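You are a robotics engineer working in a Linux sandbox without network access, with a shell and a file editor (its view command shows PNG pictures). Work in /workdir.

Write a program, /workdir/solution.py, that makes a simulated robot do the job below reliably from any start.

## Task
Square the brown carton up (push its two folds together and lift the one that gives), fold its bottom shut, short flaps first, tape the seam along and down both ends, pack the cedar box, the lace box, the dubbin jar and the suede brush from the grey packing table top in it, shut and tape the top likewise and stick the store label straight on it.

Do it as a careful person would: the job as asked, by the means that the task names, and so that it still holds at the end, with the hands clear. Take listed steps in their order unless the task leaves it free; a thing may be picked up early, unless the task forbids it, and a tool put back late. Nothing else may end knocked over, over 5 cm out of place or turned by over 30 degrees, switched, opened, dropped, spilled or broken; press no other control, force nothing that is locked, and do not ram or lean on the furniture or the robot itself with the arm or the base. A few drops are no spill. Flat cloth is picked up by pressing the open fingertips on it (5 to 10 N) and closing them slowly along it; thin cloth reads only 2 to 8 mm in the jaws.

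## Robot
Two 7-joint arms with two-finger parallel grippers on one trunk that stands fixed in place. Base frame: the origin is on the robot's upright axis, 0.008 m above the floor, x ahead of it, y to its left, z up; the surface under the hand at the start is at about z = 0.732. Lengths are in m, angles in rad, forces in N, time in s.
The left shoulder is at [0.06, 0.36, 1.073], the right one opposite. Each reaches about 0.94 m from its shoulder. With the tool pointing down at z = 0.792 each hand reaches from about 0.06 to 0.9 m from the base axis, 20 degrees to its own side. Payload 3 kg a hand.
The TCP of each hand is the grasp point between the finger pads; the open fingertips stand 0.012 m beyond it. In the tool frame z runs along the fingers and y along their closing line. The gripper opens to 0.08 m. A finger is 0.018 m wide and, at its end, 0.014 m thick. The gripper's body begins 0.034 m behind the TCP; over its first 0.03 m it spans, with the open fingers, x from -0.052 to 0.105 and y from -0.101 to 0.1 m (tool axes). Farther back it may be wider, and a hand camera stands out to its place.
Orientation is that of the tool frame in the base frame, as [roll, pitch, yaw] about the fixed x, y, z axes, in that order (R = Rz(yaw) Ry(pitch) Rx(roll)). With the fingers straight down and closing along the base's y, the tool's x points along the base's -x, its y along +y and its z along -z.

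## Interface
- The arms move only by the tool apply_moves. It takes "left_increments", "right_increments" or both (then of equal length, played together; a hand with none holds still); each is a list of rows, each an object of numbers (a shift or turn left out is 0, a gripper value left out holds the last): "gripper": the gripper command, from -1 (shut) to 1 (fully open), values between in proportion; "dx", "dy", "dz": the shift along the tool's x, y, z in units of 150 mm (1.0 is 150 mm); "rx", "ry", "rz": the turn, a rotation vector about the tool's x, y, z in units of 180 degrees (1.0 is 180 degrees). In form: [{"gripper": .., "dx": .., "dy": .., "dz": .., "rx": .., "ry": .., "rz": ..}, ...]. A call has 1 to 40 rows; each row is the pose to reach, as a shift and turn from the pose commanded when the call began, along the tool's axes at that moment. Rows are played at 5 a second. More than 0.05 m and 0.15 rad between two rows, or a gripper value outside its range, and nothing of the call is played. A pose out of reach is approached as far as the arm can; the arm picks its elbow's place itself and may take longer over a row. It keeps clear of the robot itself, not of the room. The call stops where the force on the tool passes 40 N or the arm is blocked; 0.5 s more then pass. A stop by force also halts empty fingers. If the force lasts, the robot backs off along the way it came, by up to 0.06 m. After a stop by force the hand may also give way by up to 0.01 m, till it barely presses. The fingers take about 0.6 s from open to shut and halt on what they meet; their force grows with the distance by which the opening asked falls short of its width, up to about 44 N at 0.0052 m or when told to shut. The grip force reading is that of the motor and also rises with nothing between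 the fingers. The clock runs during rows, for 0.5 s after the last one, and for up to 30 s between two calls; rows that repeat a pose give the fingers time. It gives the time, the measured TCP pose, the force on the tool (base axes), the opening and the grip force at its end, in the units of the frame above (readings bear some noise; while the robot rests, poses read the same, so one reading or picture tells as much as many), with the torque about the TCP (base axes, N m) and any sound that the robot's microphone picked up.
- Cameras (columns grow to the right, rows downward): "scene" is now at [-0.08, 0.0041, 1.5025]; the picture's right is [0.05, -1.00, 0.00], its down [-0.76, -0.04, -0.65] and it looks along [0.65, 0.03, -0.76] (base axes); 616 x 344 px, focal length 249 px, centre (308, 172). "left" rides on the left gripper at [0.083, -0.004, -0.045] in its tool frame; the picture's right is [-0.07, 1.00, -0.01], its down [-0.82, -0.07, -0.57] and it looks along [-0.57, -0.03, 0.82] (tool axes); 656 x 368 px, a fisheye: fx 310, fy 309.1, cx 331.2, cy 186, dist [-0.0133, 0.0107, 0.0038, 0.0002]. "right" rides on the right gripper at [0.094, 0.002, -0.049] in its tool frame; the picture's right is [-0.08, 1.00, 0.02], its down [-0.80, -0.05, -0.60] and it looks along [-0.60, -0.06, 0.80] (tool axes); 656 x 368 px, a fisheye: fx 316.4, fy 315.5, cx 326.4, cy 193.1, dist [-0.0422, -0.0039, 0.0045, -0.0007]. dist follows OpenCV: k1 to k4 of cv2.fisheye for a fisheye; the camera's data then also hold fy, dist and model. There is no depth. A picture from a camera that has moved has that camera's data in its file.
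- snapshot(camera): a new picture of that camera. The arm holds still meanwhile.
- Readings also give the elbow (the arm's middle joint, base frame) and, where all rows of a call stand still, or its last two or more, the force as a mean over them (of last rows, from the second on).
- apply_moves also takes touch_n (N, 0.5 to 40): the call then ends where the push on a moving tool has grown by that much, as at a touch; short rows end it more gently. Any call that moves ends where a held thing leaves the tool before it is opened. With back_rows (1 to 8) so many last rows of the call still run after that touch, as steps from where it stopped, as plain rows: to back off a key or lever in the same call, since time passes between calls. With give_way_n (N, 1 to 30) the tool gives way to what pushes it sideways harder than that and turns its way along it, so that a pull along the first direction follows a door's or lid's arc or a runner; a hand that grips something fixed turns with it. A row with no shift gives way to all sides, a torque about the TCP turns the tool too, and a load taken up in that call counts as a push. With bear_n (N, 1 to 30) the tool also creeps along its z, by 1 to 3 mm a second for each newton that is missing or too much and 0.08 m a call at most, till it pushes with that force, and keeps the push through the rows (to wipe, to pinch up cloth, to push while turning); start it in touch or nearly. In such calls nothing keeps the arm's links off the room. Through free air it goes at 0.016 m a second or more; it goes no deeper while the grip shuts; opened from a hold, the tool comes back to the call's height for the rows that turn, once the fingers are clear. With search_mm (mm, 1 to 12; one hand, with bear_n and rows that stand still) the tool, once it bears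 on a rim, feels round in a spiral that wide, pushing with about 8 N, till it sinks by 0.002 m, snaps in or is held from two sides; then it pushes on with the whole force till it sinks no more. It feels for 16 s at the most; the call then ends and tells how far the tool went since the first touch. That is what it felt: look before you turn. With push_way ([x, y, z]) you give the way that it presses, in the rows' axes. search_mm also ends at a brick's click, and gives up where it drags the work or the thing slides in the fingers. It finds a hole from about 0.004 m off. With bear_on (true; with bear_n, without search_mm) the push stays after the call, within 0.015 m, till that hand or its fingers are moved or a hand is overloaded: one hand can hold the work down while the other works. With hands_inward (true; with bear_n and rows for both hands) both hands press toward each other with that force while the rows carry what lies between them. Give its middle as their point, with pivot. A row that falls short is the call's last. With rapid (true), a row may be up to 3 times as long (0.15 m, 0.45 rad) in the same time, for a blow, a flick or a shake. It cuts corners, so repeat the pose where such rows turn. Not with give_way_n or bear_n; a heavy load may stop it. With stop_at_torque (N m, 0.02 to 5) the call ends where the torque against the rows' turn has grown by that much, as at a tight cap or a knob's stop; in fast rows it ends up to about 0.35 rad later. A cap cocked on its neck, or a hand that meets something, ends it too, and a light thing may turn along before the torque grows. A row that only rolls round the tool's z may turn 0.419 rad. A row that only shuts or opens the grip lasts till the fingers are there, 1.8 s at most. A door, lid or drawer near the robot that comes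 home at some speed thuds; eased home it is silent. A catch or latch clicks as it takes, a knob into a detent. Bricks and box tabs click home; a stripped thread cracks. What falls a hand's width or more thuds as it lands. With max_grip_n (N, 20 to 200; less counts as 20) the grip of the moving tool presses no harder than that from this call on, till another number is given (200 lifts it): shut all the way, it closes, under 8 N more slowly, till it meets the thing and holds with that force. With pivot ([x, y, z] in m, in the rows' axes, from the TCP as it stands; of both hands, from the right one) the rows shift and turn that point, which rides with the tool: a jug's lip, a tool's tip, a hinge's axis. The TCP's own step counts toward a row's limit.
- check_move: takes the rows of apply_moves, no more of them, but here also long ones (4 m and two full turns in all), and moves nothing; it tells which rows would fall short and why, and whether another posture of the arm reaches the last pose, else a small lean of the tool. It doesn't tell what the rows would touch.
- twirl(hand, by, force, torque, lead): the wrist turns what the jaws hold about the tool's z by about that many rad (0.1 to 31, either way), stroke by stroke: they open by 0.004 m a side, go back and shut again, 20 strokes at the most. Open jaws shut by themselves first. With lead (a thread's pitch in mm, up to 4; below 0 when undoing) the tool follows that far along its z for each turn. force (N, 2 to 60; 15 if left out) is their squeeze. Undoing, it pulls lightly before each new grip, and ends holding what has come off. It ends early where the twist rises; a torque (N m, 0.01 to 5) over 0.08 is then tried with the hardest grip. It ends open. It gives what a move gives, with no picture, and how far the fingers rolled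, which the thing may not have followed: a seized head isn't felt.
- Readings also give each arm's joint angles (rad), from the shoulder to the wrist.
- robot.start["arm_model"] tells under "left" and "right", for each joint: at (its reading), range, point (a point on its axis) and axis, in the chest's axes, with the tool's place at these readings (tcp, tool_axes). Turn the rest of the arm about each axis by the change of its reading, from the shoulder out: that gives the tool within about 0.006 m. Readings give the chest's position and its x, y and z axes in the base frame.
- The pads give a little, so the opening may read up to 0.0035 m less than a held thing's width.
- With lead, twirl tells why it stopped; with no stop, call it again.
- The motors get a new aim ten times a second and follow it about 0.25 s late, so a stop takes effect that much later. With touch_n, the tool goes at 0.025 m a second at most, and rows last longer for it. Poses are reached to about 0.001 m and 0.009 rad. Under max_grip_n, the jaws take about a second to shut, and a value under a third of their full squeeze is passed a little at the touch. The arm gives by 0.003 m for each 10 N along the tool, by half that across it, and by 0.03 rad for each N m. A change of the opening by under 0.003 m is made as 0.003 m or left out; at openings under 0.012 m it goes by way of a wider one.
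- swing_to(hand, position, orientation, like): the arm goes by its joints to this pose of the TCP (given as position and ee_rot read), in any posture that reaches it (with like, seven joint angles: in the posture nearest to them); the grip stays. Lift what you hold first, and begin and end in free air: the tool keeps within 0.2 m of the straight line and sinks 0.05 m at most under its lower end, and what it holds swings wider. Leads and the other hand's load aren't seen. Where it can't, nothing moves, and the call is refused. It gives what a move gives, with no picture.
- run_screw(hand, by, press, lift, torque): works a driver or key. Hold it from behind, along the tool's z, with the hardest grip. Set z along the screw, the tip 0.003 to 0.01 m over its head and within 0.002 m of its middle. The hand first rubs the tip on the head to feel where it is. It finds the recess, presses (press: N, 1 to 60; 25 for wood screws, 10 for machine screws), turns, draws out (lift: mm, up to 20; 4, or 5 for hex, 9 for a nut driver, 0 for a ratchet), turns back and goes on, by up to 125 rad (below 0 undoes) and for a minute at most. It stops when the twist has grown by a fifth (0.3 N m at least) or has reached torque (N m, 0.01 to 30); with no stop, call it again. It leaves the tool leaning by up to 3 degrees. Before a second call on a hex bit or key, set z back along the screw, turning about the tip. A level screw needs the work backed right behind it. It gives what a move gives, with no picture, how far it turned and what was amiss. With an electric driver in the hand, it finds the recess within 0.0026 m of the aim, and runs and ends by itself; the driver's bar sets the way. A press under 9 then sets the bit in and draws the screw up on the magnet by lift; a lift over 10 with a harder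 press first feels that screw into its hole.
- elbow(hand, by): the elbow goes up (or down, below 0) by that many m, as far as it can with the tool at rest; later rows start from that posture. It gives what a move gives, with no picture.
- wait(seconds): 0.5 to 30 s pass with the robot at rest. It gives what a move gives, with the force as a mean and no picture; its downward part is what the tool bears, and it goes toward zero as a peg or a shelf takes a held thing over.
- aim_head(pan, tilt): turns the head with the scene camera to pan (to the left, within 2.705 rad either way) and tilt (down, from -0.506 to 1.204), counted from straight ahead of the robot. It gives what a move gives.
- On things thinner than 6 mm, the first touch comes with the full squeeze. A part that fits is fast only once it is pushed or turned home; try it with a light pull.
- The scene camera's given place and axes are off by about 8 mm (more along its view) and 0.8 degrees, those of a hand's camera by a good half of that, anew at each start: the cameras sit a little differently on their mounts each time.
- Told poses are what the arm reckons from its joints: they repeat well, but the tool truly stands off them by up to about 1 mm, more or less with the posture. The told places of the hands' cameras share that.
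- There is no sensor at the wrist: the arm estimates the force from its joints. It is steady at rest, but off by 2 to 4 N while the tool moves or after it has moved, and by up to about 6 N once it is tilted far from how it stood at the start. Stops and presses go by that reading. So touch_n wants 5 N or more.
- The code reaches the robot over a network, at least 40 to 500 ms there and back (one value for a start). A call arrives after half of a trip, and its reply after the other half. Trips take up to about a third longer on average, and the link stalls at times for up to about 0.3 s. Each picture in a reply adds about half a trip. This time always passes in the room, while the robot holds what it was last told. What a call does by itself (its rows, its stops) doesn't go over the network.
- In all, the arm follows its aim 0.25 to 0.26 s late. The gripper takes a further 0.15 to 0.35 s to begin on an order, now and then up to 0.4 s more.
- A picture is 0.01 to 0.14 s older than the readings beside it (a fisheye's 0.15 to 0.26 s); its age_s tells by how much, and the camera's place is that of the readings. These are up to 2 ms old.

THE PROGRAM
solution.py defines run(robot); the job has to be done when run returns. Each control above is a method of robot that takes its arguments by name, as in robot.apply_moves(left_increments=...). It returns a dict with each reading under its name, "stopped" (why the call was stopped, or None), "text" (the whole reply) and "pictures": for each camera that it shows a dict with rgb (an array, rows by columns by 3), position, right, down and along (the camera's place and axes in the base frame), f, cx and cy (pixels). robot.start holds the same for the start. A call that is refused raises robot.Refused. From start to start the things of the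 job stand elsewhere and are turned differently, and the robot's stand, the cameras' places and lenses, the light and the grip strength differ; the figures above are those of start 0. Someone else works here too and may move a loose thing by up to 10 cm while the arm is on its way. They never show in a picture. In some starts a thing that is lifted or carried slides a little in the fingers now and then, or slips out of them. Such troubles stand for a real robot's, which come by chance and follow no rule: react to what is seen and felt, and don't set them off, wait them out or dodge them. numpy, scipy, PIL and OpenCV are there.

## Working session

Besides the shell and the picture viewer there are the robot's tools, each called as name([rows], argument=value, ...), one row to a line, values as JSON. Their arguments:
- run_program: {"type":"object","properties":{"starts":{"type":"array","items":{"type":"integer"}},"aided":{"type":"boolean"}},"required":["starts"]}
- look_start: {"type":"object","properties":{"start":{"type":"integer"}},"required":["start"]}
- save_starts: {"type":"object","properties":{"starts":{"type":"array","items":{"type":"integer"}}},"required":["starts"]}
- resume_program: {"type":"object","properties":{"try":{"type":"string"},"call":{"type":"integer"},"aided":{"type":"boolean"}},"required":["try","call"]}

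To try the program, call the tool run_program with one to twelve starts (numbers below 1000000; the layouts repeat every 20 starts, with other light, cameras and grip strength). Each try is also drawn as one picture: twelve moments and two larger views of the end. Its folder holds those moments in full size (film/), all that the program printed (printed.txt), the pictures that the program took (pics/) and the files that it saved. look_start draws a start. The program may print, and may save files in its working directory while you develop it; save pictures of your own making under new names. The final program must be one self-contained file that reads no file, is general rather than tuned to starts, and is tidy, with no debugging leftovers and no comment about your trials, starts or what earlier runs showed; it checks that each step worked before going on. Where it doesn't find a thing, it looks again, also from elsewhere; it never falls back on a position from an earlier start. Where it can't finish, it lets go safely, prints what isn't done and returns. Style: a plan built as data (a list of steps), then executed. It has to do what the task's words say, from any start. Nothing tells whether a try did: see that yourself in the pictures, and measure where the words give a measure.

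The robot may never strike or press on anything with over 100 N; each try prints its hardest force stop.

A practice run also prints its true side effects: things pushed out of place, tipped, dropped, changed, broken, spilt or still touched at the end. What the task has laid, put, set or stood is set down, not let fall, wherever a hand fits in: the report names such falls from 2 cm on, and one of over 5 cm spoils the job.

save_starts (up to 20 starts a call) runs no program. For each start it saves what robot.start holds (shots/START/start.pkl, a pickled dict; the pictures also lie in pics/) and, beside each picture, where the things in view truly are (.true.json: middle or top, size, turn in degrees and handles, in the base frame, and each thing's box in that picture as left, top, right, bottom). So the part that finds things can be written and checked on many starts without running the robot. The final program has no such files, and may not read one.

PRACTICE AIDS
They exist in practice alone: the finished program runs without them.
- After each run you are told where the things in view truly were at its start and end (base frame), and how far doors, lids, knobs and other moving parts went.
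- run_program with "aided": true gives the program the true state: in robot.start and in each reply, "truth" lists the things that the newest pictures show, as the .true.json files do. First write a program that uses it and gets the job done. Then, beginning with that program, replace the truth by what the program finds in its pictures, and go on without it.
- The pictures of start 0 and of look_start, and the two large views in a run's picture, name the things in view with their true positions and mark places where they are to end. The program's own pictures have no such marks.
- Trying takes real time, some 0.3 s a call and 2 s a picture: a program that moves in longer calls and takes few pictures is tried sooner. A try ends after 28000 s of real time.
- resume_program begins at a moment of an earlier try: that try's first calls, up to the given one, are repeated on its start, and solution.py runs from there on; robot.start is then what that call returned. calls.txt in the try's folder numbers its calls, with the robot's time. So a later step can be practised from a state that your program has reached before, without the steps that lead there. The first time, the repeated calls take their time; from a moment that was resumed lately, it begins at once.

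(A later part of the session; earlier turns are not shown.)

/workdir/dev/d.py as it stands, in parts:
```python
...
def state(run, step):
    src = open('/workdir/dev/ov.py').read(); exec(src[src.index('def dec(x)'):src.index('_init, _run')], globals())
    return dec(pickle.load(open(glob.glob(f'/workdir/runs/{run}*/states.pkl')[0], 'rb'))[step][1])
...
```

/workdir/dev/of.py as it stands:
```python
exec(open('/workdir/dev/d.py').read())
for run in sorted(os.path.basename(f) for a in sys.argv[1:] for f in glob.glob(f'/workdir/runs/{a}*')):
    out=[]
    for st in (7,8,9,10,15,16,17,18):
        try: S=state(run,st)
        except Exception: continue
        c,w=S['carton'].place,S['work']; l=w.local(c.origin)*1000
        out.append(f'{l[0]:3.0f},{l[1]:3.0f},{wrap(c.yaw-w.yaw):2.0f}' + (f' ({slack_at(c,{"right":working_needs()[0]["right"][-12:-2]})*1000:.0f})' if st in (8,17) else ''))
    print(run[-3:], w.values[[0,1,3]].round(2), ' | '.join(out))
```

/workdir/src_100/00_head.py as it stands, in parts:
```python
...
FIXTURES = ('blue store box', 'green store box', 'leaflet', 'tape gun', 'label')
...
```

run_program(starts=[1164,1040,1021,1038,1189,1176,1148,1194], aided=true)

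```text
start 1164: the program ran to its end; ended at 893 s after 455 calls; force stops 0; side effects: none; picture: runs/111_start1164/film.png
truly, at the start (base frame, m): brown carton middle [0.541, 0.052, 0.745], turned -94.0 degrees; cedar box middle [0.621, 0.44, 0.762], turned -30.0 degrees; brown carton inside top [0.496, 0.055, 0.822], turned -94.0 degrees; lace box middle [0.639, 0.25, 0.757], turned 108.0 degrees; dubbin jar middle [0.483, 0.305, 0.766], turned 76.0 degrees; suede brush middle [0.473, 0.403, 0.76], turned 45.0 degrees; store label middle [0.487, -0.475, 0.819], turned -104.0 degrees; brown carton back bottom flap middle [0.441, -0.091, 0.755], turned to 0.0 degrees (shut 90.0, open 0.0); brown carton back wall middle [0.529, -0.098, 0.755], turned to 178.0 degrees (shut 90.0, open 0.0); brown carton front bottom flap middle [0.452, 0.059, 0.745], turned to 0.0 degrees (shut 90.0, open 0.0); brown carton left bottom flap middle [0.459, 0.093, 0.752], turned to 0.0 degrees (shut 90.0, open 0.0); brown carton back top flap middle [0.618, -0.104, 0.755], turned to 0.0 degrees (shut 90.0, open 0.0); brown carton left wall middle [0.544, 0.087, 0.752], turned to 2.0 degrees (shut 90.0, open 0.0); brown carton front top flap middle [0.629, 0.045, 0.745], turned to 0.0 degrees (shut 90.0, open 0.0); brown carton left top flap middle [0.628, 0.08, 0.752], turned to 0.0 degrees (shut 90.0, open 0.0); red tape gun middle [0.549, -0.292, 0.773], turned 2.0 degrees
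truly, at the end (base frame, m): brown carton middle [0.565, -0.038, 0.796], turned 180.0 degrees; store label middle [0.558, 0.0, 0.849], turned -90.0 degrees; label feeder middle [0.523, -0.484, 0.781], turned -104.0 degrees
truly, parts that move: brown carton back bottom flap turns from 90 (shut) to 0 (open) degrees: 0 at the start, -1.8 to 90.3 on the way, 90.1 at the end; brown carton back wall turns from 90 (shut) to 0 (open) degrees: 178 at the start, 52.8 to 178 on the way, 92.5 at the end; brown carton front bottom flap turns from 90 (shut) to 0 (open) degrees: 0 at the start, -2.3 to 90.3 on the way, 90 at the end; brown carton left bottom flap turns from 90 (shut) to 0 (open) degrees: 0 at the start, 0 to 97.5 on the way, 89.8 at the end; brown carton back top flap turns from 90 (shut) to 0 (open) degrees: 0 at the start, -49.1 to 90.3 on the way, 90.2 at the end; brown carton left wall turns from 90 (shut) to 0 (open) degrees: 2 at the start, 2 to 127.2 on the way, 87.5 at the end; brown carton front top flap turns from 90 (shut) to 0 (open) degrees: 0 at the start, -50.1 to 90.3 on the way, 90.3 at the end; brown carton left top flap turns from 90 (shut) to 0 (open) degrees: 0 at the start, 0 to 97.3 on the way, 90 at the end
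The carton is packed, taped and labelled.

start 1040: the program ran to its end; ended at 536 s after 326 calls; force stops 0; side effects: none; picture: runs/111_start1040/film.png
truly, at the start (base frame, m): brown carton middle [0.487, 0.106, 0.734], turned -2.0 degrees; cedar box middle [0.541, 0.416, 0.75], turned -110.0 degrees; brown carton inside top [0.485, 0.061, 0.81], turned -2.0 degrees; lace box middle [0.725, 0.322, 0.745], turned -136.0 degrees; dubbin jar middle [0.53, 0.291, 0.754], turned -115.0 degrees; suede brush middle [0.418, 0.425, 0.748], turned 98.0 degrees; store label middle [0.503, -0.375, 0.807], turned -97.0 degrees; brown carton left top flap middle [0.455, 0.192, 0.74], turned to 0.0 degrees (shut 90.0, open 0.0); brown carton front top flap middle [0.49, 0.194, 0.734], turned to 0.0 degrees (shut 90.0, open 0.0); brown carton back bottom flap middle [0.633, 0.01, 0.743], turned to 0.0 degrees (shut 90.0, open 0.0); brown carton left wall middle [0.452, 0.107, 0.74], turned to 2.0 degrees (shut 90.0, open 0.0); brown carton back top flap middle [0.64, 0.188, 0.743], turned to 0.0 degrees (shut 90.0, open 0.0); brown carton front bottom flap middle [0.483, 0.017, 0.734], turned to 0.0 degrees (shut 90.0, open 0.0); red tape gun middle [0.563, -0.223, 0.761], turned -9.0 degrees; brown carton back wall middle [0.636, 0.099, 0.743], turned to 178.0 degrees (shut 90.0, open 0.0); brown carton left bottom flap middle [0.448, 0.022, 0.74], turned to 0.0 degrees (shut 90.0, open 0.0)
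truly, at the end (base frame, m): brown carton middle [0.618, 0.004, 0.784], turned 179.0 degrees; cedar box middle [0.595, 0.496, 0.75], turned -92.0 degrees; lace box middle [0.713, 0.456, 0.745], turned -151.0 degrees; dubbin jar middle [0.691, 0.554, 0.754], turned -99.0 degrees; suede brush middle [0.418, 0.425, 0.748], turned 98.0 degrees; store label middle [0.503, -0.375, 0.807], turned -97.0 degrees; label feeder middle [0.54, -0.38, 0.769], turned -97.0 degrees
truly, parts that move: brown carton left top flap turns from 90 (shut) to 0 (open) degrees: 0 at the start, 0 to 0.4 on the way, 0.3 at the end; brown carton front top flap turns from 90 (shut) to 0 (open) degrees: 0 at the start, -49 to 4.7 on the way, -49 at the end; brown carton back bottom flap turns from 90 (shut) to 0 (open) degrees: 0 at the start, -2.1 to 90.3 on the way, 90.2 at the end; brown carton left wall turns from 90 (shut) to 0 (open) degrees: 2 at the start, 2 to 127.2 on the way, 87.5 at the end; brown carton back top flap turns from 90 (shut) to 0 (open) degrees: 0 at the start, -49.4 to 1.6 on the way, -49.4 at the end; brown carton front bottom flap turns from 90 (shut) to 0 (open) degrees: 0 at the start, -2.4 to 90.3 on the way, 90.2 at the end; brown carton back wall turns from 90 (shut) to 0 (open) degrees: 178 at the start, 52.8 to 178 on the way, 92.5 at the end; brown carton left bottom flap turns from 90 (shut) to 0 (open) degrees: 0 at the start, 0 to 97.5 on the way, 89.9 at the end
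Trying to pack the suede brush: the hand has no room at the suede brush
Trying to pack the suede brush: the hand has no room at the suede brush
Trying to pack the suede brush: the hand has no room at the suede brush
Trying to pack the suede brush: the hand has no room at the suede brush
Trying to pack the suede brush: the hand has no room at the suede brush
Trying to pack the suede brush: the hand has no room at the suede brush
Not done: pack the suede brush; pack the cedar box; pack the lace box; pack the dubbin jar; fold the short top flaps; fold the long top flaps; tape the top; lay the label on; press the label down; take the hands away

start 1021: the program ran to its end; ended at 825 s after 440 calls; force stops 0; side effects: none; picture: runs/111_start1021/film.png
truly, at the start (base frame, m): brown carton middle [0.515, 0.17, 0.734], turned -74.0 degrees; cedar box middle [0.598, 0.548, 0.75], turned 110.0 degrees; brown carton inside top [0.472, 0.157, 0.81], turned -74.0 degrees; lace box middle [0.615, 0.388, 0.745], turned 10.0 degrees; dubbin jar middle [0.738, 0.259, 0.754], turned 43.0 degrees; suede brush middle [0.496, 0.493, 0.748], turned -139.0 degrees; store label middle [0.676, -0.383, 0.807], turned -62.0 degrees; brown carton back bottom flap middle [0.471, 0.001, 0.743], turned to 0.0 degrees (shut 90.0, open 0.0); brown carton back wall middle [0.557, 0.025, 0.743], turned to 178.0 degrees (shut 90.0, open 0.0); brown carton front bottom flap middle [0.43, 0.145, 0.734], turned to 0.0 degrees (shut 90.0, open 0.0); brown carton left wall middle [0.506, 0.203, 0.74], turned to 2.0 degrees (shut 90.0, open 0.0); brown carton left bottom flap middle [0.424, 0.18, 0.74], turned to 0.0 degrees (shut 90.0, open 0.0); brown carton left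 top flap middle [0.587, 0.227, 0.74], turned to 0.0 degrees (shut 90.0, open 0.0); brown carton back top flap middle [0.642, 0.05, 0.743], turned to 0.0 degrees (shut 90.0, open 0.0); brown carton front top flap middle [0.601, 0.194, 0.734], turned to 0.0 degrees (shut 90.0, open 0.0)
truly, at the end (base frame, m): brown carton middle [0.553, 0.003, 0.784], turned -174.0 degrees; store label middle [0.543, 0.04, 0.837], turned -82.0 degrees
truly, parts that move: brown carton back bottom flap turns from 90 (shut) to 0 (open) degrees: 0 at the start, -1.9 to 90.3 on the way, 90.1 at the end; brown carton back wall turns from 90 (shut) to 0 (open) degrees: 178 at the start, 53.1 to 178 on the way, 92.5 at the end; brown carton front bottom flap turns from 90 (shut) to 0 (open) degrees: 0 at the start, -2.4 to 90.3 on the way, 90 at the end; brown carton left wall turns from 90 (shut) to 0 (open) degrees: 2 at the start, 2 to 126.9 on the way, 87.5 at the end; brown carton left bottom flap turns from 90 (shut) to 0 (open) degrees: 0 at the start, 0 to 99.4 on the way, 89.8 at the end; brown carton left top flap turns from 90 (shut) to 0 (open) degrees: 0 at the start, 0 to 97.8 on the way, 90 at the end; brown carton back top flap turns from 90 (shut) to 0 (open) degrees: 0 at the start, -50.1 to 90.3 on the way, 90.3 at the end; brown carton front top flap turns from 90 (shut) to 0 (open) degrees: 0 at the start, -49.4 to 90.3 on the way, 90.3 at the end
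The carton is packed, taped and labelled.

start 1038: the program ran to its end; ended at 1308 s after 717 calls; force stops 3, the hardest at 44 N; side effects: none; picture: runs/111_start1038/film.png
truly, at the start (base frame, m): brown carton middle [0.603, 0.359, 0.734], turned -67.0 degrees; cedar box middle [0.501, 0.753, 0.75], turned 26.0 degrees; brown carton inside top [0.562, 0.342, 0.81], turned -67.0 degrees; lace box middle [0.61, 0.561, 0.745], turned -102.0 degrees; dubbin jar middle [0.422, 0.525, 0.754], turned -81.0 degrees; suede brush middle [0.36, 0.639, 0.748], turned 148.0 degrees; store label middle [0.725, -0.202, 0.807], turned -43.0 degrees; red tape gun middle [0.625, 0.023, 0.761], turned -8.0 degrees; brown carton back bottom flap middle [0.579, 0.187, 0.743], turned to 0.0 degrees (shut 90.0, open 0.0); brown carton back wall middle [0.661, 0.221, 0.743], turned to 178.0 degrees (shut 90.0, open 0.0); brown carton front bottom flap middle [0.521, 0.325, 0.734], turned to 0.0 degrees (shut 90.0, open 0.0); brown carton left bottom flap middle [0.511, 0.359, 0.74], turned to 0.0 degrees (shut 90.0, open 0.0); brown carton back top flap middle [0.743, 0.255, 0.743], turned to 0.0 degrees (shut 90.0, open 0.0); brown carton left wall middle [0.589, 0.392, 0.74], turned to 2.0 degrees (shut 90.0, open 0.0); label feeder middle [0.751, -0.175, 0.769], turned -43.0 degrees
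truly, at the end (base frame, m): brown carton middle [0.532, 0.135, 0.784], turned -172.0 degrees; store label middle [0.469, 0.165, 0.837], turned -80.0 degrees; brown carton back top flap middle [0.509, 0.248, 0.835], turned to 90.3 degrees (shut 90.0, open 0.0); brown carton right top flap middle [0.445, 0.201, 0.831], turned to 90.0 degrees (shut 90.0, open 0.0); brown carton back wall middle [0.504, 0.286, 0.784], turned to 92.5 degrees (shut 90.0, open 0.0)
truly, parts that move: brown carton back bottom flap turns from 90 (shut) to 0 (open) degrees: 0 at the start, -2.1 to 90.3 on the way, 90.1 at the end; brown carton back wall turns from 90 (shut) to 0 (open) degrees: 178 at the start, 52.7 to 178 on the way, 92.5 at the end; brown carton front bottom flap turns from 90 (shut) to 0 (open) degrees: 0 at the start, -2.3 to 90.3 on the way, 90 at the end; brown carton left bottom flap turns from 90 (shut) to 0 (open) degrees: 0 at the start, 0 to 98.5 on the way, 89.7 at the end; brown carton back top flap turns from 90 (shut) to 0 (open) degrees: 0 at the start, -49.8 to 90.3 on the way, 90.3 at the end; brown carton left wall turns from 90 (shut) to 0 (open) degrees: 2 at the start, 2 to 127.3 on the way, 87.5 at the end; brown carton right bottom flap turns from 90 (shut) to 0 (open) degrees: -0 at the start, -0 to 96.6 on the way, 89.8 at the end; brown carton left top flap turns from 90 (shut) to 0 (open) degrees: 0 at the start, 0 to 97.8 on the way, 90 at the end
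Trying to make room on the table: stopped in row 3 (left hand): the force on the tool passed its limit at 40 N (the readings are from after the stop); the commanded pose is now the measured one
While freeing the left hand: the left hand is empty
Trying to tape the top: out of reach
Trying to tape the top: the right hand is empty
Trying to tape the top: out of reach
Trying to lay the label on: stopped in row 3 (left hand): the force on the tool passed its limit at 40 N (the readings are from after the stop); the commanded pose is now the measured one
The carton is packed, taped and labelled.

start 1189: the program ran to its end; ended at 311 s after 275 calls; force stops 0; side effects: none; picture: runs/111_start1189/film.png
truly, at the start (base frame, m): brown carton middle [0.39, 0.039, 0.735], turned -78.0 degrees; cedar box middle [0.634, 0.083, 0.751], turned 39.0 degrees; brown carton inside top [0.346, 0.03, 0.812], turned -78.0 degrees; lace box middle [0.626, 0.29, 0.746], turned 1.0 degrees; dubbin jar middle [0.602, -0.053, 0.755], turned -179.0 degrees; suede brush middle [0.462, 0.365, 0.749], turned -175.0 degrees; store label middle [0.467, -0.526, 0.808], turned -121.0 degrees; brown carton back top flap middle [0.507, -0.09, 0.744], turned to 0.0 degrees (shut 90.0, open 0.0); store box lid middle [0.866, 0.328, 0.86], turned -92.0 degrees; brown carton back wall middle [0.42, -0.108, 0.744], turned to 178.0 degrees (shut 90.0, open 0.0); red tape gun middle [0.517, -0.351, 0.762], turned -29.0 degrees; brown carton left top flap middle [0.466, 0.09, 0.741], turned to 0.0 degrees (shut 90.0, open 0.0); leaflet middle [0.886, -0.067, 0.866], turned -95.0 degrees; store box middle [0.866, 0.328, 0.801], turned -92.0 degrees; brown carton front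 top flap middle [0.477, 0.057, 0.735], turned to 0.0 degrees (shut 90.0, open 0.0); brown carton back bottom flap middle [0.333, -0.126, 0.744], turned to 0.0 degrees (shut 90.0, open 0.0)
truly, at the end (base frame, m): brown carton middle [0.39, 0.038, 0.735], turned -78.0 degrees; cedar box middle [0.634, 0.083, 0.751], turned 39.0 degrees; brown carton inside top [0.346, 0.029, 0.812], turned -78.0 degrees; lace box middle [0.626, 0.29, 0.746], turned 1.0 degrees; dubbin jar middle [0.602, -0.053, 0.755], turned -179.0 degrees; suede brush middle [0.462, 0.365, 0.749], turned -175.0 degrees; store label middle [0.467, -0.526, 0.808], turned -121.0 degrees; label feeder middle [0.5, -0.545, 0.771], turned -121.0 degrees; red tape gun middle [0.517, -0.351, 0.762], turned -29.0 degrees
truly, parts that move: brown carton back top flap turns from 90 (shut) to 0 (open) degrees: 0 at the start, 0 to 0 on the way, 0 at the end; brown carton back wall turns from 90 (shut) to 0 (open) degrees: 178 at the start, 178 to 178 on the way, 178 at the end; brown carton left top flap turns from 90 (shut) to 0 (open) degrees: 0 at the start, 0 to 0 on the way, 0 at the end; brown carton front top flap turns from 90 (shut) to 0 (open) degrees: 0 at the start, 0 to 0 on the way, 0 at the end; brown carton back bottom flap turns from 90 (shut) to 0 (open) degrees: 0 at the start, 0 to 0 on the way, 0 at the end; brown carton left wall turns from 90 (shut) to 0 (open) degrees: 2 at the start, 2 to 2 on the way, 2 at the end; brown carton right bottom flap turns from 90 (shut) to 0 (open) degrees: -0 at the start, -0 to -0 on the way, -0 at the end; brown carton right wall turns from 90 (shut) to 0 (open) degrees: 2 at the start, 2 to 2 on the way, 2 at the end
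Trying to find the things: the cedar box is nowhere to be seen
Trying to find the things: the cedar box is nowhere to be seen
Trying to find the things: the cedar box is nowhere to be seen
Trying to find the things: the cedar box is nowhere to be seen
Trying to find the things: the lace box is nowhere to be seen
Trying to find the things: the lace box is nowhere to be seen
Not done: find the things; make room on the table; slide the flat carton clear; square the carton up; stand it bottom up; fold the short bottom flaps; turn the seam toward the robot; fold the long bottom flaps; tape the bottom; turn the carton over; bend the long top flaps out; pack the suede brush; pack the cedar box; pack the lace box; pack the dubbin jar; fold the short top flaps; fold the long top flaps; tape the top; lay the label on; press the label down; take the hands away

start 1176: the program ran to its end; ended at 410 s after 245 calls; force stops 0; side effects: none; picture: runs/111_start1176/film.png
truly, at the start (base frame, m): brown carton middle [0.573, 0.106, 0.75], turned -81.0 degrees; cedar box middle [0.597, 0.357, 0.766], turned -94.0 degrees; brown carton inside top [0.529, 0.099, 0.827], turned -81.0 degrees; lace box middle [0.707, 0.281, 0.761], turned -54.0 degrees; dubbin jar middle [0.385, 0.531, 0.77], turned -122.0 degrees; suede brush middle [0.428, 0.329, 0.764], turned 116.0 degrees; store label middle [0.609, -0.449, 0.823], turned -43.0 degrees; brown carton back bottom flap middle [0.51, -0.056, 0.759], turned to 0.0 degrees (shut 90.0, open 0.0); brown carton back wall middle [0.598, -0.042, 0.759], turned to 178.0 degrees (shut 90.0, open 0.0); brown carton front bottom flap middle [0.486, 0.092, 0.75], turned to 0.0 degrees (shut 90.0, open 0.0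); brown carton left bottom flap middle [0.484, 0.127, 0.756], turned to 0.0 degrees (shut 90.0, open 0.0); brown carton back top flap middle [0.685, -0.027, 0.759], turned to 0.0 degrees (shut 90.0, open 0.0); brown carton left wall middle [0.568, 0.141, 0.756], turned to 2.0 degrees (shut 90.0, open 0.0); red tape gun middle [0.638, -0.219, 0.777], turned -6.0 degrees; brown carton front top flap middle [0.661, 0.121, 0.75], turned to 0.0 degrees (shut 90.0, open 0.0); brown carton left top flap middle [0.652, 0.155, 0.756], turned to 0.0 degrees (shut 90.0, open 0.0)
truly, at the end (base frame, m): brown carton middle [0.546, -0.006, 0.875], turned 6.0 degrees; cedar box middle [0.597, 0.357, 0.766], turned -94.0 degrees; brown carton inside top [0.539, 0.07, 0.919], turned 6.0 degrees; lace box middle [0.705, 0.328, 0.761], turned -78.0 degrees; dubbin jar middle [0.385, 0.531, 0.77], turned -122.0 degrees; suede brush middle [0.428, 0.329, 0.764], turned 116.0 degrees; store label middle [0.609, -0.449, 0.823], turned -43.0 degrees; brown carton back bottom flap middle [0.54, 0.117, 0.948], turned to 52.9 degrees (shut 90.0, open 0.0); label feeder middle [0.635, -0.421, 0.786], turned -43.0 degrees
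truly, parts that move: brown carton back bottom flap turns from 90 (shut) to 0 (open) degrees: 0 at the start, -1.9 to 90.3 on the way, 52.9 at the end; brown carton back wall turns from 90 (shut) to 0 (open) degrees: 178 at the start, 52.7 to 178 on the way, 92.5 at the end; brown carton front bottom flap turns from 90 (shut) to 0 (open) degrees: 0 at the start, -2.4 to 90.3 on the way, 52.9 at the end; brown carton left bottom flap turns from 90 (shut) to 0 (open) degrees: 0 at the start, 0 to 98.1 on the way, 88.7 at the end; brown carton back top flap turns from 90 (shut) to 0 (open) degrees: 0 at the start, -0.2 to 1 on the way, 0.2 at the end; brown carton left wall turns from 90 (shut) to 0 (open) degrees: 2 at the start, 2 to 127.3 on the way, 87.5 at the end; brown carton front top flap turns from 90 (shut) to 0 (open) degrees: 0 at the start, 0 to 6.4 on the way, 1.4 at the end; brown carton left top flap turns from 90 (shut) to 0 (open) degrees: 0 at the start, 0 to 0 on the way, -0 at the end
Trying to tape the bottom: the right hand is empty
Trying to tape the bottom: the hand has no room at the fallen tape gun
Trying to tape the bottom: the hand has no room at the fallen tape gun
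Trying to tape the bottom: the hand has no room at the fallen tape gun
Trying to tape the bottom: the hand has no room at the fallen tape gun
Trying to tape the bottom: the hand has no room at the fallen tape gun
Not done: tape the bottom; turn the carton over; bend the long top flaps out; pack the suede brush; pack the cedar box; pack the lace box; pack the dubbin jar; fold the short top flaps; fold the long top flaps; tape the top; lay the label on; press the label down; take the hands away

start 1148: the program ran to its end; ended at 874 s after 460 calls; force stops 0; side effects: none; picture: runs/111_start1148/film.png
truly, at the start (base frame, m): brown carton middle [0.602, 0.133, 0.74], turned -74.0 degrees; cedar box middle [0.63, 0.483, 0.756], turned -44.0 degrees; brown carton inside top [0.559, 0.12, 0.817], turned -74.0 degrees; lace box middle [0.551, 0.3, 0.751], turned -3.0 degrees; dubbin jar middle [0.431, 0.359, 0.76], turned -13.0 degrees; suede brush middle [0.504, 0.526, 0.754], turned -8.0 degrees; store label middle [0.522, -0.356, 0.813], turned -101.0 degrees; brown carton back wall middle [0.644, -0.011, 0.749], turned to 178.0 degrees (shut 90.0, open 0.0); brown carton back bottom flap middle [0.558, -0.036, 0.749], turned to 0.0 degrees (shut 90.0, open 0.0); brown carton back top flap middle [0.729, 0.013, 0.749], turned to 0.0 degrees (shut 90.0, open 0.0); brown carton front bottom flap middle [0.517, 0.108, 0.74], turned to 0.0 degrees (shut 90.0, open 0.0); brown carton left wall middle [0.592, 0.166, 0.746], turned to 2.0 degrees (shut 90.0, open 0.0); brown carton left bottom flap middle [0.511, 0.143, 0.746], turned to 0.0 degrees (shut 90.0, open 0.0); red tape gun middle [0.572, -0.191, 0.767], turned -13.0 degrees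; brown carton front top flap middle [0.687, 0.157, 0.74], turned to 0.0 degrees (shut 90.0, open 0.0); brown carton left top flap middle [0.674, 0.19, 0.746], turned to 0.0 degrees (shut 90.0, open 0.0)
truly, at the end (base frame, m): brown carton middle [0.562, 0.03, 0.791], turned -174.0 degrees; store label middle [0.551, 0.068, 0.843], turned -83.0 degrees; label feeder middle [0.56, -0.363, 0.776], turned -101.0 degrees
truly, parts that move: brown carton back wall turns from 90 (shut) to 0 (open) degrees: 178 at the start, 52.5 to 178 on the way, 92.5 at the end; brown carton back bottom flap turns from 90 (shut) to 0 (open) degrees: 0 at the start, -1.9 to 90.3 on the way, 90.1 at the end; brown carton back top flap turns from 90 (shut) to 0 (open) degrees: 0 at the start, -49 to 90.3 on the way, 90.2 at the end; brown carton front bottom flap turns from 90 (shut) to 0 (open) degrees: 0 at the start, -2.5 to 90.3 on the way, 90 at the end; brown carton left wall turns from 90 (shut) to 0 (open) degrees: 2 at the start, 2 to 127.5 on the way, 87.5 at the end; brown carton left bottom flap turns from 90 (shut) to 0 (open) degrees: 0 at the start, 0 to 98 on the way, 89.8 at the end; brown carton front top flap turns from 90 (shut) to 0 (open) degrees: 0 at the start, -49.2 to 90.3 on the way, 90.3 at the end; brown carton left top flap turns from 90 (shut) to 0 (open) degrees: 0 at the start, 0 to 96.5 on the way, 90 at the end
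The carton is packed, taped and labelled.

start 1194: the program ran to its end; ended at 917 s after 498 calls; force stops 0; side effects: none; picture: runs/111_start1194/film.png
truly, at the start (base frame, m): brown carton middle [0.674, 0.003, 0.739], turned -76.0 degrees; cedar box middle [0.731, 0.35, 0.755], turned 171.0 degrees; brown carton inside top [0.631, -0.008, 0.815], turned -76.0 degrees; lace box middle [0.766, 0.243, 0.75], turned 123.0 degrees; dubbin jar middle [0.424, 0.098, 0.759], turned -125.0 degrees; suede brush middle [0.583, 0.23, 0.753], turned -171.0 degrees; store label middle [0.383, -0.528, 0.812], turned -118.0 degrees; brown carton back bottom flap middle [0.624, -0.164, 0.748], turned to 0.0 degrees (shut 90.0, open 0.0); red tape gun middle [0.549, -0.37, 0.766], turned -45.0 degrees; brown carton front bottom flap middle [0.588, -0.018, 0.739], turned to 0.0 degrees (shut 90.0, open 0.0); brown carton left bottom flap middle [0.583, 0.017, 0.745], turned to 0.0 degrees (shut 90.0, open 0.0); brown carton back wall middle [0.71, -0.142, 0.748], turned to 178.0 degrees (shut 90.0, open 0.0); brown carton left wall middle [0.666, 0.037, 0.745], turned to 2.0 degrees (shut 90.0, open 0.0); brown carton back top flap middle [0.797, -0.121, 0.748], turned to 0.0 degrees (shut 90.0, open 0.0); store box lid middle [0.955, 0.291, 0.863], turned -91.0 degrees; brown carton left top flap middle [0.748, 0.058, 0.745], turned to 0.0 degrees (shut 90.0, open 0.0)
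truly, at the end (base frame, m): brown carton middle [0.563, 0.003, 0.789], turned -177.0 degrees; store label middle [0.555, 0.041, 0.842], turned -85.0 degrees; label feeder middle [0.416, -0.547, 0.774], turned -118.0 degrees; red tape gun middle [0.55, -0.37, 0.766], turned -44.0 degrees
truly, parts that move: brown carton back bottom flap turns from 90 (shut) to 0 (open) degrees: 0 at the start, -1.9 to 90.3 on the way, 90.1 at the end; brown carton front bottom flap turns from 90 (shut) to 0 (open) degrees: 0 at the start, -2.4 to 90.3 on the way, 90 at the end; brown carton left bottom flap turns from 90 (shut) to 0 (open) degrees: 0 at the start, 0 to 97.4 on the way, 89.7 at the end; brown carton back wall turns from 90 (shut) to 0 (open) degrees: 178 at the start, 53.4 to 178 on the way, 92.5 at the end; brown carton left wall turns from 90 (shut) to 0 (open) degrees: 2 at the start, 2 to 126.6 on the way, 87.5 at the end; brown carton back top flap turns from 90 (shut) to 0 (open) degrees: 0 at the start, -49.3 to 90.3 on the way, 90.3 at the end; brown carton left top flap turns from 90 (shut) to 0 (open) degrees: 0 at the start, 0 to 97.7 on the way, 90 at the end; brown carton right bottom flap turns from 90 (shut) to 0 (open) degrees: -0 at the start, -0 to 97.2 on the way, 89.8 at the end
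The carton is packed, taped and labelled.
```

```bash
cd /workdir; ls runs/111_start1040; python3 dev/of.py 111; for s in 1040 1189; do echo == $s; grep -E '^FIND' runs/111_start$s/log.txt | head -14 | cut -c1-100; done; cat > /tmp/t.py <<'E'
exec(open('/workdir/dev/d.py').read())
for a,b in (('111_start1040','100_start140'),('111_start1038','096_start138'),('111_start1189','100_start149')):
    A,B=state(a,'end' if '1189' in a else 1),state(b,1); print(a)
    for n in ('table',*FIXTURES): print('  ',n,A['things'][n].values.round(3),B['things'][n].values.round(3))
E
python3 /tmp/t.py
```

```text
calls.txt
film
film.png
log.txt
pics
printed.txt
rec.pkl
solution.py
states.pkl
021 [0.54 0.08 6.  ]  -1, -0, 0 |   4, -7, 0 (28) |   5, -7, 0 |  -0,  1,-0 |   2,  2,-1 |   1,  0, 0 |   1,  1, 0 (32) |   2, -1, 0
038 [0.5  0.21 9.  ]   1,  1, 0 |   7, -5, 0 (31) |   8,-10, 1 |   0,  2,-1 |   4,  4,-0 |   3,  2,-0 |   3,  2, 0 (33) |  17, -2, 0
040 [0.62 0.08 0.  ]   4,  2, 0 |   1, -7, 0 (24) |   1,-11, 1 |  -2,  1,-1
148 [0.55 0.11 6.  ]   1,  0, 1 |   0,-11, 0 (49) |   1,-10, 1 |  -2,  0,-0 |  -0,  0,-0 |  -1, -1, 1 |   0, -1, 0 (53) |   2, -2, 0
164 [0.56 0.04 0.  ]  -1, -1,-1 |  -6, -6,-1 (18) |  -6, -9,-0 |  -0,  0,-1 |   1,  1,-0 |  -0, -0,-0 |   0, -1,-0 (23) |   2, -1,-1
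176 [0.54 0.08 6.  ]  -2, -0,-0 |   3, -5,-0 (25)
189 [0.54 0.08 6.  ] 
194 [0.55 0.08 3.  ]   1, -0, 1 |   1, -9, 1 (34) |   2,-12, 2 |  -1,  2,-1 |   5,  3,-1 |   4,  4, 0 |   4,  3,-0 (47) |   6, -0, 1
== 1040
FIND tape gun [ 0.563 -0.223 -8.486] [2.95 0.9 ] [ 0. -0.]
FIND label [ 0.568 -0.381 -6.437] [1.85 0.36] [65. -6.]
FIND suede brush [ 0.814 -0.068 85.141] [0.49 0.36] [ 396. -493.]
FIND cedar box [ 0.542  0.416 69.483] [0.83 0.73] [ 1. -0.]
FIND lace box [ 0.726  0.323 44.962] [0.54 0.64] [1. 1.]
FIND dubbin jar [ 0.531  0.291 -0.195] [0.83 0.85] [1. 0.]
FIND cedar box [ 0.542  0.416 69.881] [0.93 0.87] [ 1. -0.]
FIND cedar box [ 0.542  0.416 70.114] [0.89 0.74] [1. 0.]
FIND cedar box [ 0.594  0.493 88.358] [0.95 0.82] [-1. -3.]
FIND lace box [ 0.725  0.321 44.519] [0.7  0.87] [-0. -1.]
FIND lace box [ 0.725  0.321 44.5  ] [0.66 0.64] [-0. -1.]
FIND lace box [ 0.715  0.456 28.693] [0.85 0.84] [2. 0.]
FIND dubbin jar [  0.532   0.292 -12.98 ] [0.91 0.52] [2. 1.]
FIND dubbin jar [  0.534   0.291 -17.734] [0.93 0.35] [4. 0.]
== 1189
FIND tape gun [  0.517  -0.35  -28.706] [2.72 0.87] [-0.  1.]
FIND label [  0.467  -0.524 149.293] [3.18 0.97] [-0.  2.]
FIND suede brush [0.46  0.364 4.561] [0.75 0.63] [-2. -1.]
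FIND cedar box none
FIND cedar box none
FIND cedar box none
FIND cedar box none
FIND cedar box none
FIND cedar box none
FIND tape gun [  0.516  -0.35  -28.768] [2.68 0.86] [-1.  1.]
FIND label [  0.466  -0.524 149.186] [3.18 0.98] [-1.  2.]
FIND suede brush [0.461 0.364 4.401] [0.77 0.66] [-1. -1.]
FIND cedar box none
FIND cedar box none
111_start1040
   table [ 0.512  0.04   0.732 -1.495] [ 0.328  0.064  0.731 -4.78 ]
   blue store box [  0.949   0.44    0.732 -10.996] [ 0.949  0.438  0.731 -8.224]
   green store box [  0.925  -0.402   0.732 -16.163] [ 0.844 -0.392  0.731 -9.115]
   leaflet [ 0.823  0.041  0.732 -4.467] [ 0.819  0.042  0.731 -4.44 ]
   tape gun [ 0.563 -0.223  0.731 -8.486] [ 0.563 -0.221  0.731 -8.522]
   label [ 0.568 -0.381  0.732 -6.437] [  0.504  -0.373   0.731 173.155]
111_start1038
   table [ 0.383  0.196  0.732 13.615] [ 0.36   0.19   0.732 14.272]
   blue store box [ 0.835  0.754  0.732 17.059] [ 0.837  0.749  0.732 16.826]
   green store box [ 1.026 -0.06   0.732 12.724] [ 1.025 -0.06   0.732 15.103]
   leaflet [0.846 0.346 0.732 7.244] [0.849 0.344 0.732 7.38 ]
   tape gun [ 0.624  0.026  0.731 -7.483] [ 0.625  0.024  0.732 -7.591]
   label [   0.725   -0.199    0.732 -133.372] [   0.726   -0.202    0.732 -132.822]
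111_start1189
   table [ 0.264 -0.096  0.733  0.476] [ 0.264 -0.096  0.733 -0.838]
   blue store box [ 0.725  0.196  0.733 13.362] [ 0.864  0.325  0.733 -0.838]
   green store box [ 0.843 -0.503  0.733 -3.859] [ 0.846 -0.504  0.733 -4.282]
   leaflet [ 0.792 -0.061  0.733 -4.464] [ 0.791 -0.06   0.733 -4.654]
   tape gun [  0.515  -0.35    0.733 -28.78 ] [  0.517  -0.351   0.733 -28.568]
   label [  0.466  -0.525   0.733 149.176] [  0.467  -0.526   0.733 149.284]
```

```bash
cd /workdir && ls && ls runs | tail -12 && wc -l src/* && cat dev/d.py dev/sh.py dev/cs.py
```

```text
build.py
data
dev
pics
runs
shots
solution.py
src
src_075
src_083
src_087
src_088
src_100
start0
100_start148
100_start149
100_start150
100_start151
111_start1021
111_start1038
111_start1040
111_start1148
111_start1164
111_start1176
111_start1189
111_start1194
    67 src/00_head.py
   180 src/10_geom.py
   166 src/20_arms.py
   198 src/30_poses.py
   198 src/40_camera.py
   181 src/45_shapes.py
   231 src/50_layout.py
   133 src/55_bench.py
   654 src/60_steps.py
    70 src/70_plan.py
  2078 total
"""offline access to src + recordings"""
import glob, pickle, sys, os, shutil
from PIL import Image
exec(''.join(open(f).read() for f in sorted(glob.glob('/workdir/src/[0-7]*.py'))))
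np.set_printoptions(precision=4, suppress=True, linewidth=200)
def keep():
    for f in glob.glob('/workdir/runs/*/rec.pkl'):
        shutil.move(f, '/workdir/data/' + f.split('/')[-2] + '.pkl')
def recs(name):
    keep(); R = pickle.load(open(sorted(glob.glob(f'/workdir/data/{name}*.pkl'))[0], 'rb'))
    for r in R:
        if 'pic' in r: r['pic']['rgb'] = cv2.imdecode(r['pic']['rgb'], 1)
    return R
def save(ims, f='/tmp/a.png', cols=None):
    cols = cols or len(ims); w = max(i.shape[1] for i in ims); h = max(i.shape[0] for i in ims)
    W = np.zeros((h * ((len(ims) + cols - 1) // cols), w * cols, 3), np.uint8)
    for i, im in enumerate(ims):
        im = np.clip(im, 0, 255); W[(i // cols) * h:(i // cols) * h + im.shape[0], (i % cols) * w:(i % cols) * w + im.shape[1]] = im if im.ndim == 3 else im[..., None]
    Image.fromarray(W).save(f)
import json
def shot(k):
    S = pickle.load(open(f'/workdir/shots/{k}/start.pkl', 'rb')); T = {}
    for c in ('right', 'left', 'scene'):
        d = json.load(open(f'/workdir/shots/{k}/pics/000_{c}.true.json'))
        for x in (d if isinstance(d, list) else d.get('things', d)): T[x['name']] = x
    return [dict(tag='park', cam=c, pic=S['pictures'][c], truth=T, tool=None if c == 'scene' else (np.array(S[c + '_position']), Rotation.from_euler('xyz', S[c + '_ee_rot']).as_matrix(), 0.08)) for c in ('left', 'right', 'scene')]
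def views(R):
    E = {c: Camera(np.array([.003, .005]) * (1 + (c == 'scene'))) for c in ('left', 'right', 'scene')}
    V = [View(E[r['cam']], r['pic'], r['tool'] and Pose(*r['tool'])) for r in R]
    for v, r in zip(V, R): v.name = r['cam']; v.raw = r['pic']['rgb'].astype(np.float32)
    return V
def alltruth(R): return {k: v for r in R for k, v in r['truth'].items()}
def true_flat(T):
    zt = T['red tape gun']['foot_top_z'][0]
    l, k = np.array(T['brown carton left wall']['centre']), np.array(T['brown carton back wall']['centre']); u = unit((k - l) * [1, 1, 0]); c = l + 0.11 * u; c[2] = zt
    return Place(c, heading(u))
def draw(v, solids, screens=(), im=None, sc=2, col=(0,255,255)):
    if im is None: im=cv2.resize(v.raw,None,fx=sc,fy=sc,interpolation=cv2.INTER_CUBIC).clip(0,255).astype(np.uint8)
    a,b,sh=edge_samples(solids,0.006); C=np.vstack([s.reshape(-1,3) for s in solids]); P=C[a]+sh*(C[b]-C[a]); ch,n=outline(v,solids,P,C[b]-C[a])
    for p in (v.pixels(P[ch])+.5)*sc-.5: cv2.circle(im,tuple(int(round(x)) for x in p),1,col,-1)
    return im
def load(k, run='068'):
    R = recs(f'0??_start{k}'); V = views(R); o, yaw, E = pickle.load(open('/workdir/data/cal.pkl', 'rb'))[k]; T = alltruth(R)
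    for v in V[:3]: v.camera.error = E[v.name]
    return R, V, T
def ortho(v, P):
    px = v.pixels(P).astype(np.float32); return cv2.remap(v.raw, px[..., 0], px[..., 1], cv2.INTER_CUBIC).clip(0, 255)
def tplace(x, turn=0): return Place([*x['centre'][:2], x['foot_top_z'][0]], x['yaw'] + turn)
def grid(im, n):
    im = im.copy(); im[::n] = im[::n] * 0.6 + [0, 100, 100]; im[:, ::n] = im[:, ::n] * 0.6 + [0, 100, 100]; return im
def state(run, step):
    src = open('/workdir/dev/ov.py').read(); exec(src[src.index('def dec(x)'):src.index('_init, _run')], globals())
    return dec(pickle.load(open(glob.glob(f'/workdir/runs/{run}*/states.pkl')[0], 'rb'))[step][1])
def vs(run, R):
    S = state(run, 'end'); return [View(S['cameras'][r['cam']], r['pic'], r['tool'] and Pose(*r['tool'])) for r in R]
def log(*a): print(*a)
"""sh.py run cols cam slice [x0 x1 y0 y1] : recorded pictures"""
exec(open('/workdir/dev/d.py').read())
a=sys.argv[1:]; R=[r for r in recs(a[0]) if r['cam'][0] in a[2]]; R=eval(f'R[{a[3]}]') if ':' in a[3] else [r for r in R if r['call'] in eval(f'[{a[3]}]')]
x0,x1,y0,y1=map(int,a[4:8]) if len(a)>4 else (0,999,0,999); print([r['call'] for r in R])
save([r['pic']['rgb'][y0:y1,x0:x1] for r in R],cols=int(a[1]))
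"""colour statistics over saved starts"""
exec(open('/workdir/dev/d.py').read())
def layout(k):
    for f in sorted(glob.glob('/workdir/runs/*/states.pkl'))[::-1]:
        run=f.split('/')[-2]
        if int(run.split('start')[1])%20==k and int(run[:3])>=94:
            try: return state(run,1)
            except Exception: pass
L={k:layout(k) for k in range(20)}
def places(k,T):
    z=T['red tape gun']['foot_top_z'][0] if 'red tape gun' in T else T['cedar box']['foot_top_z'][0]
    P={**L[k%20]['things'],'flat carton':L[k%20]['carton'].place}
    return {n:Place([*p.origin[:2],z],p.yaw) for n,p in P.items()}
if __name__=='__main__':
  out={}
  for k in range(1000,1200):
    R=shot(k); V=views(R); P=places(k,R[0]['truth']); o=out[k]={}
    for n,p in P.items():
        kind=KINDS[n]; best=None
        for v in V:
            if not v.shows(v.pixels(p.world(kind.marks[0][2]))).mean()>0.8: continue
            q,s=search([v],kind.marks,p,[4*kind.cell]*2,[-4,0,4],kind.cell/2)
            cols=[]
            for tint,wt,pts in kind.marks:
                px=v.pixels(q.world(pts)); c=np.median([sample(ch,px) for ch in cv2.split(v.rgb)],axis=1); l=c.mean()+0.02
                cols.append(((c[0]-c[1])/l,(c[1]-c[2])/l,l))
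            o.setdefault(n,[]).append((v.name,s,cols))
  pickle.dump(out,open('/tmp/cs.pkl','wb'))
```

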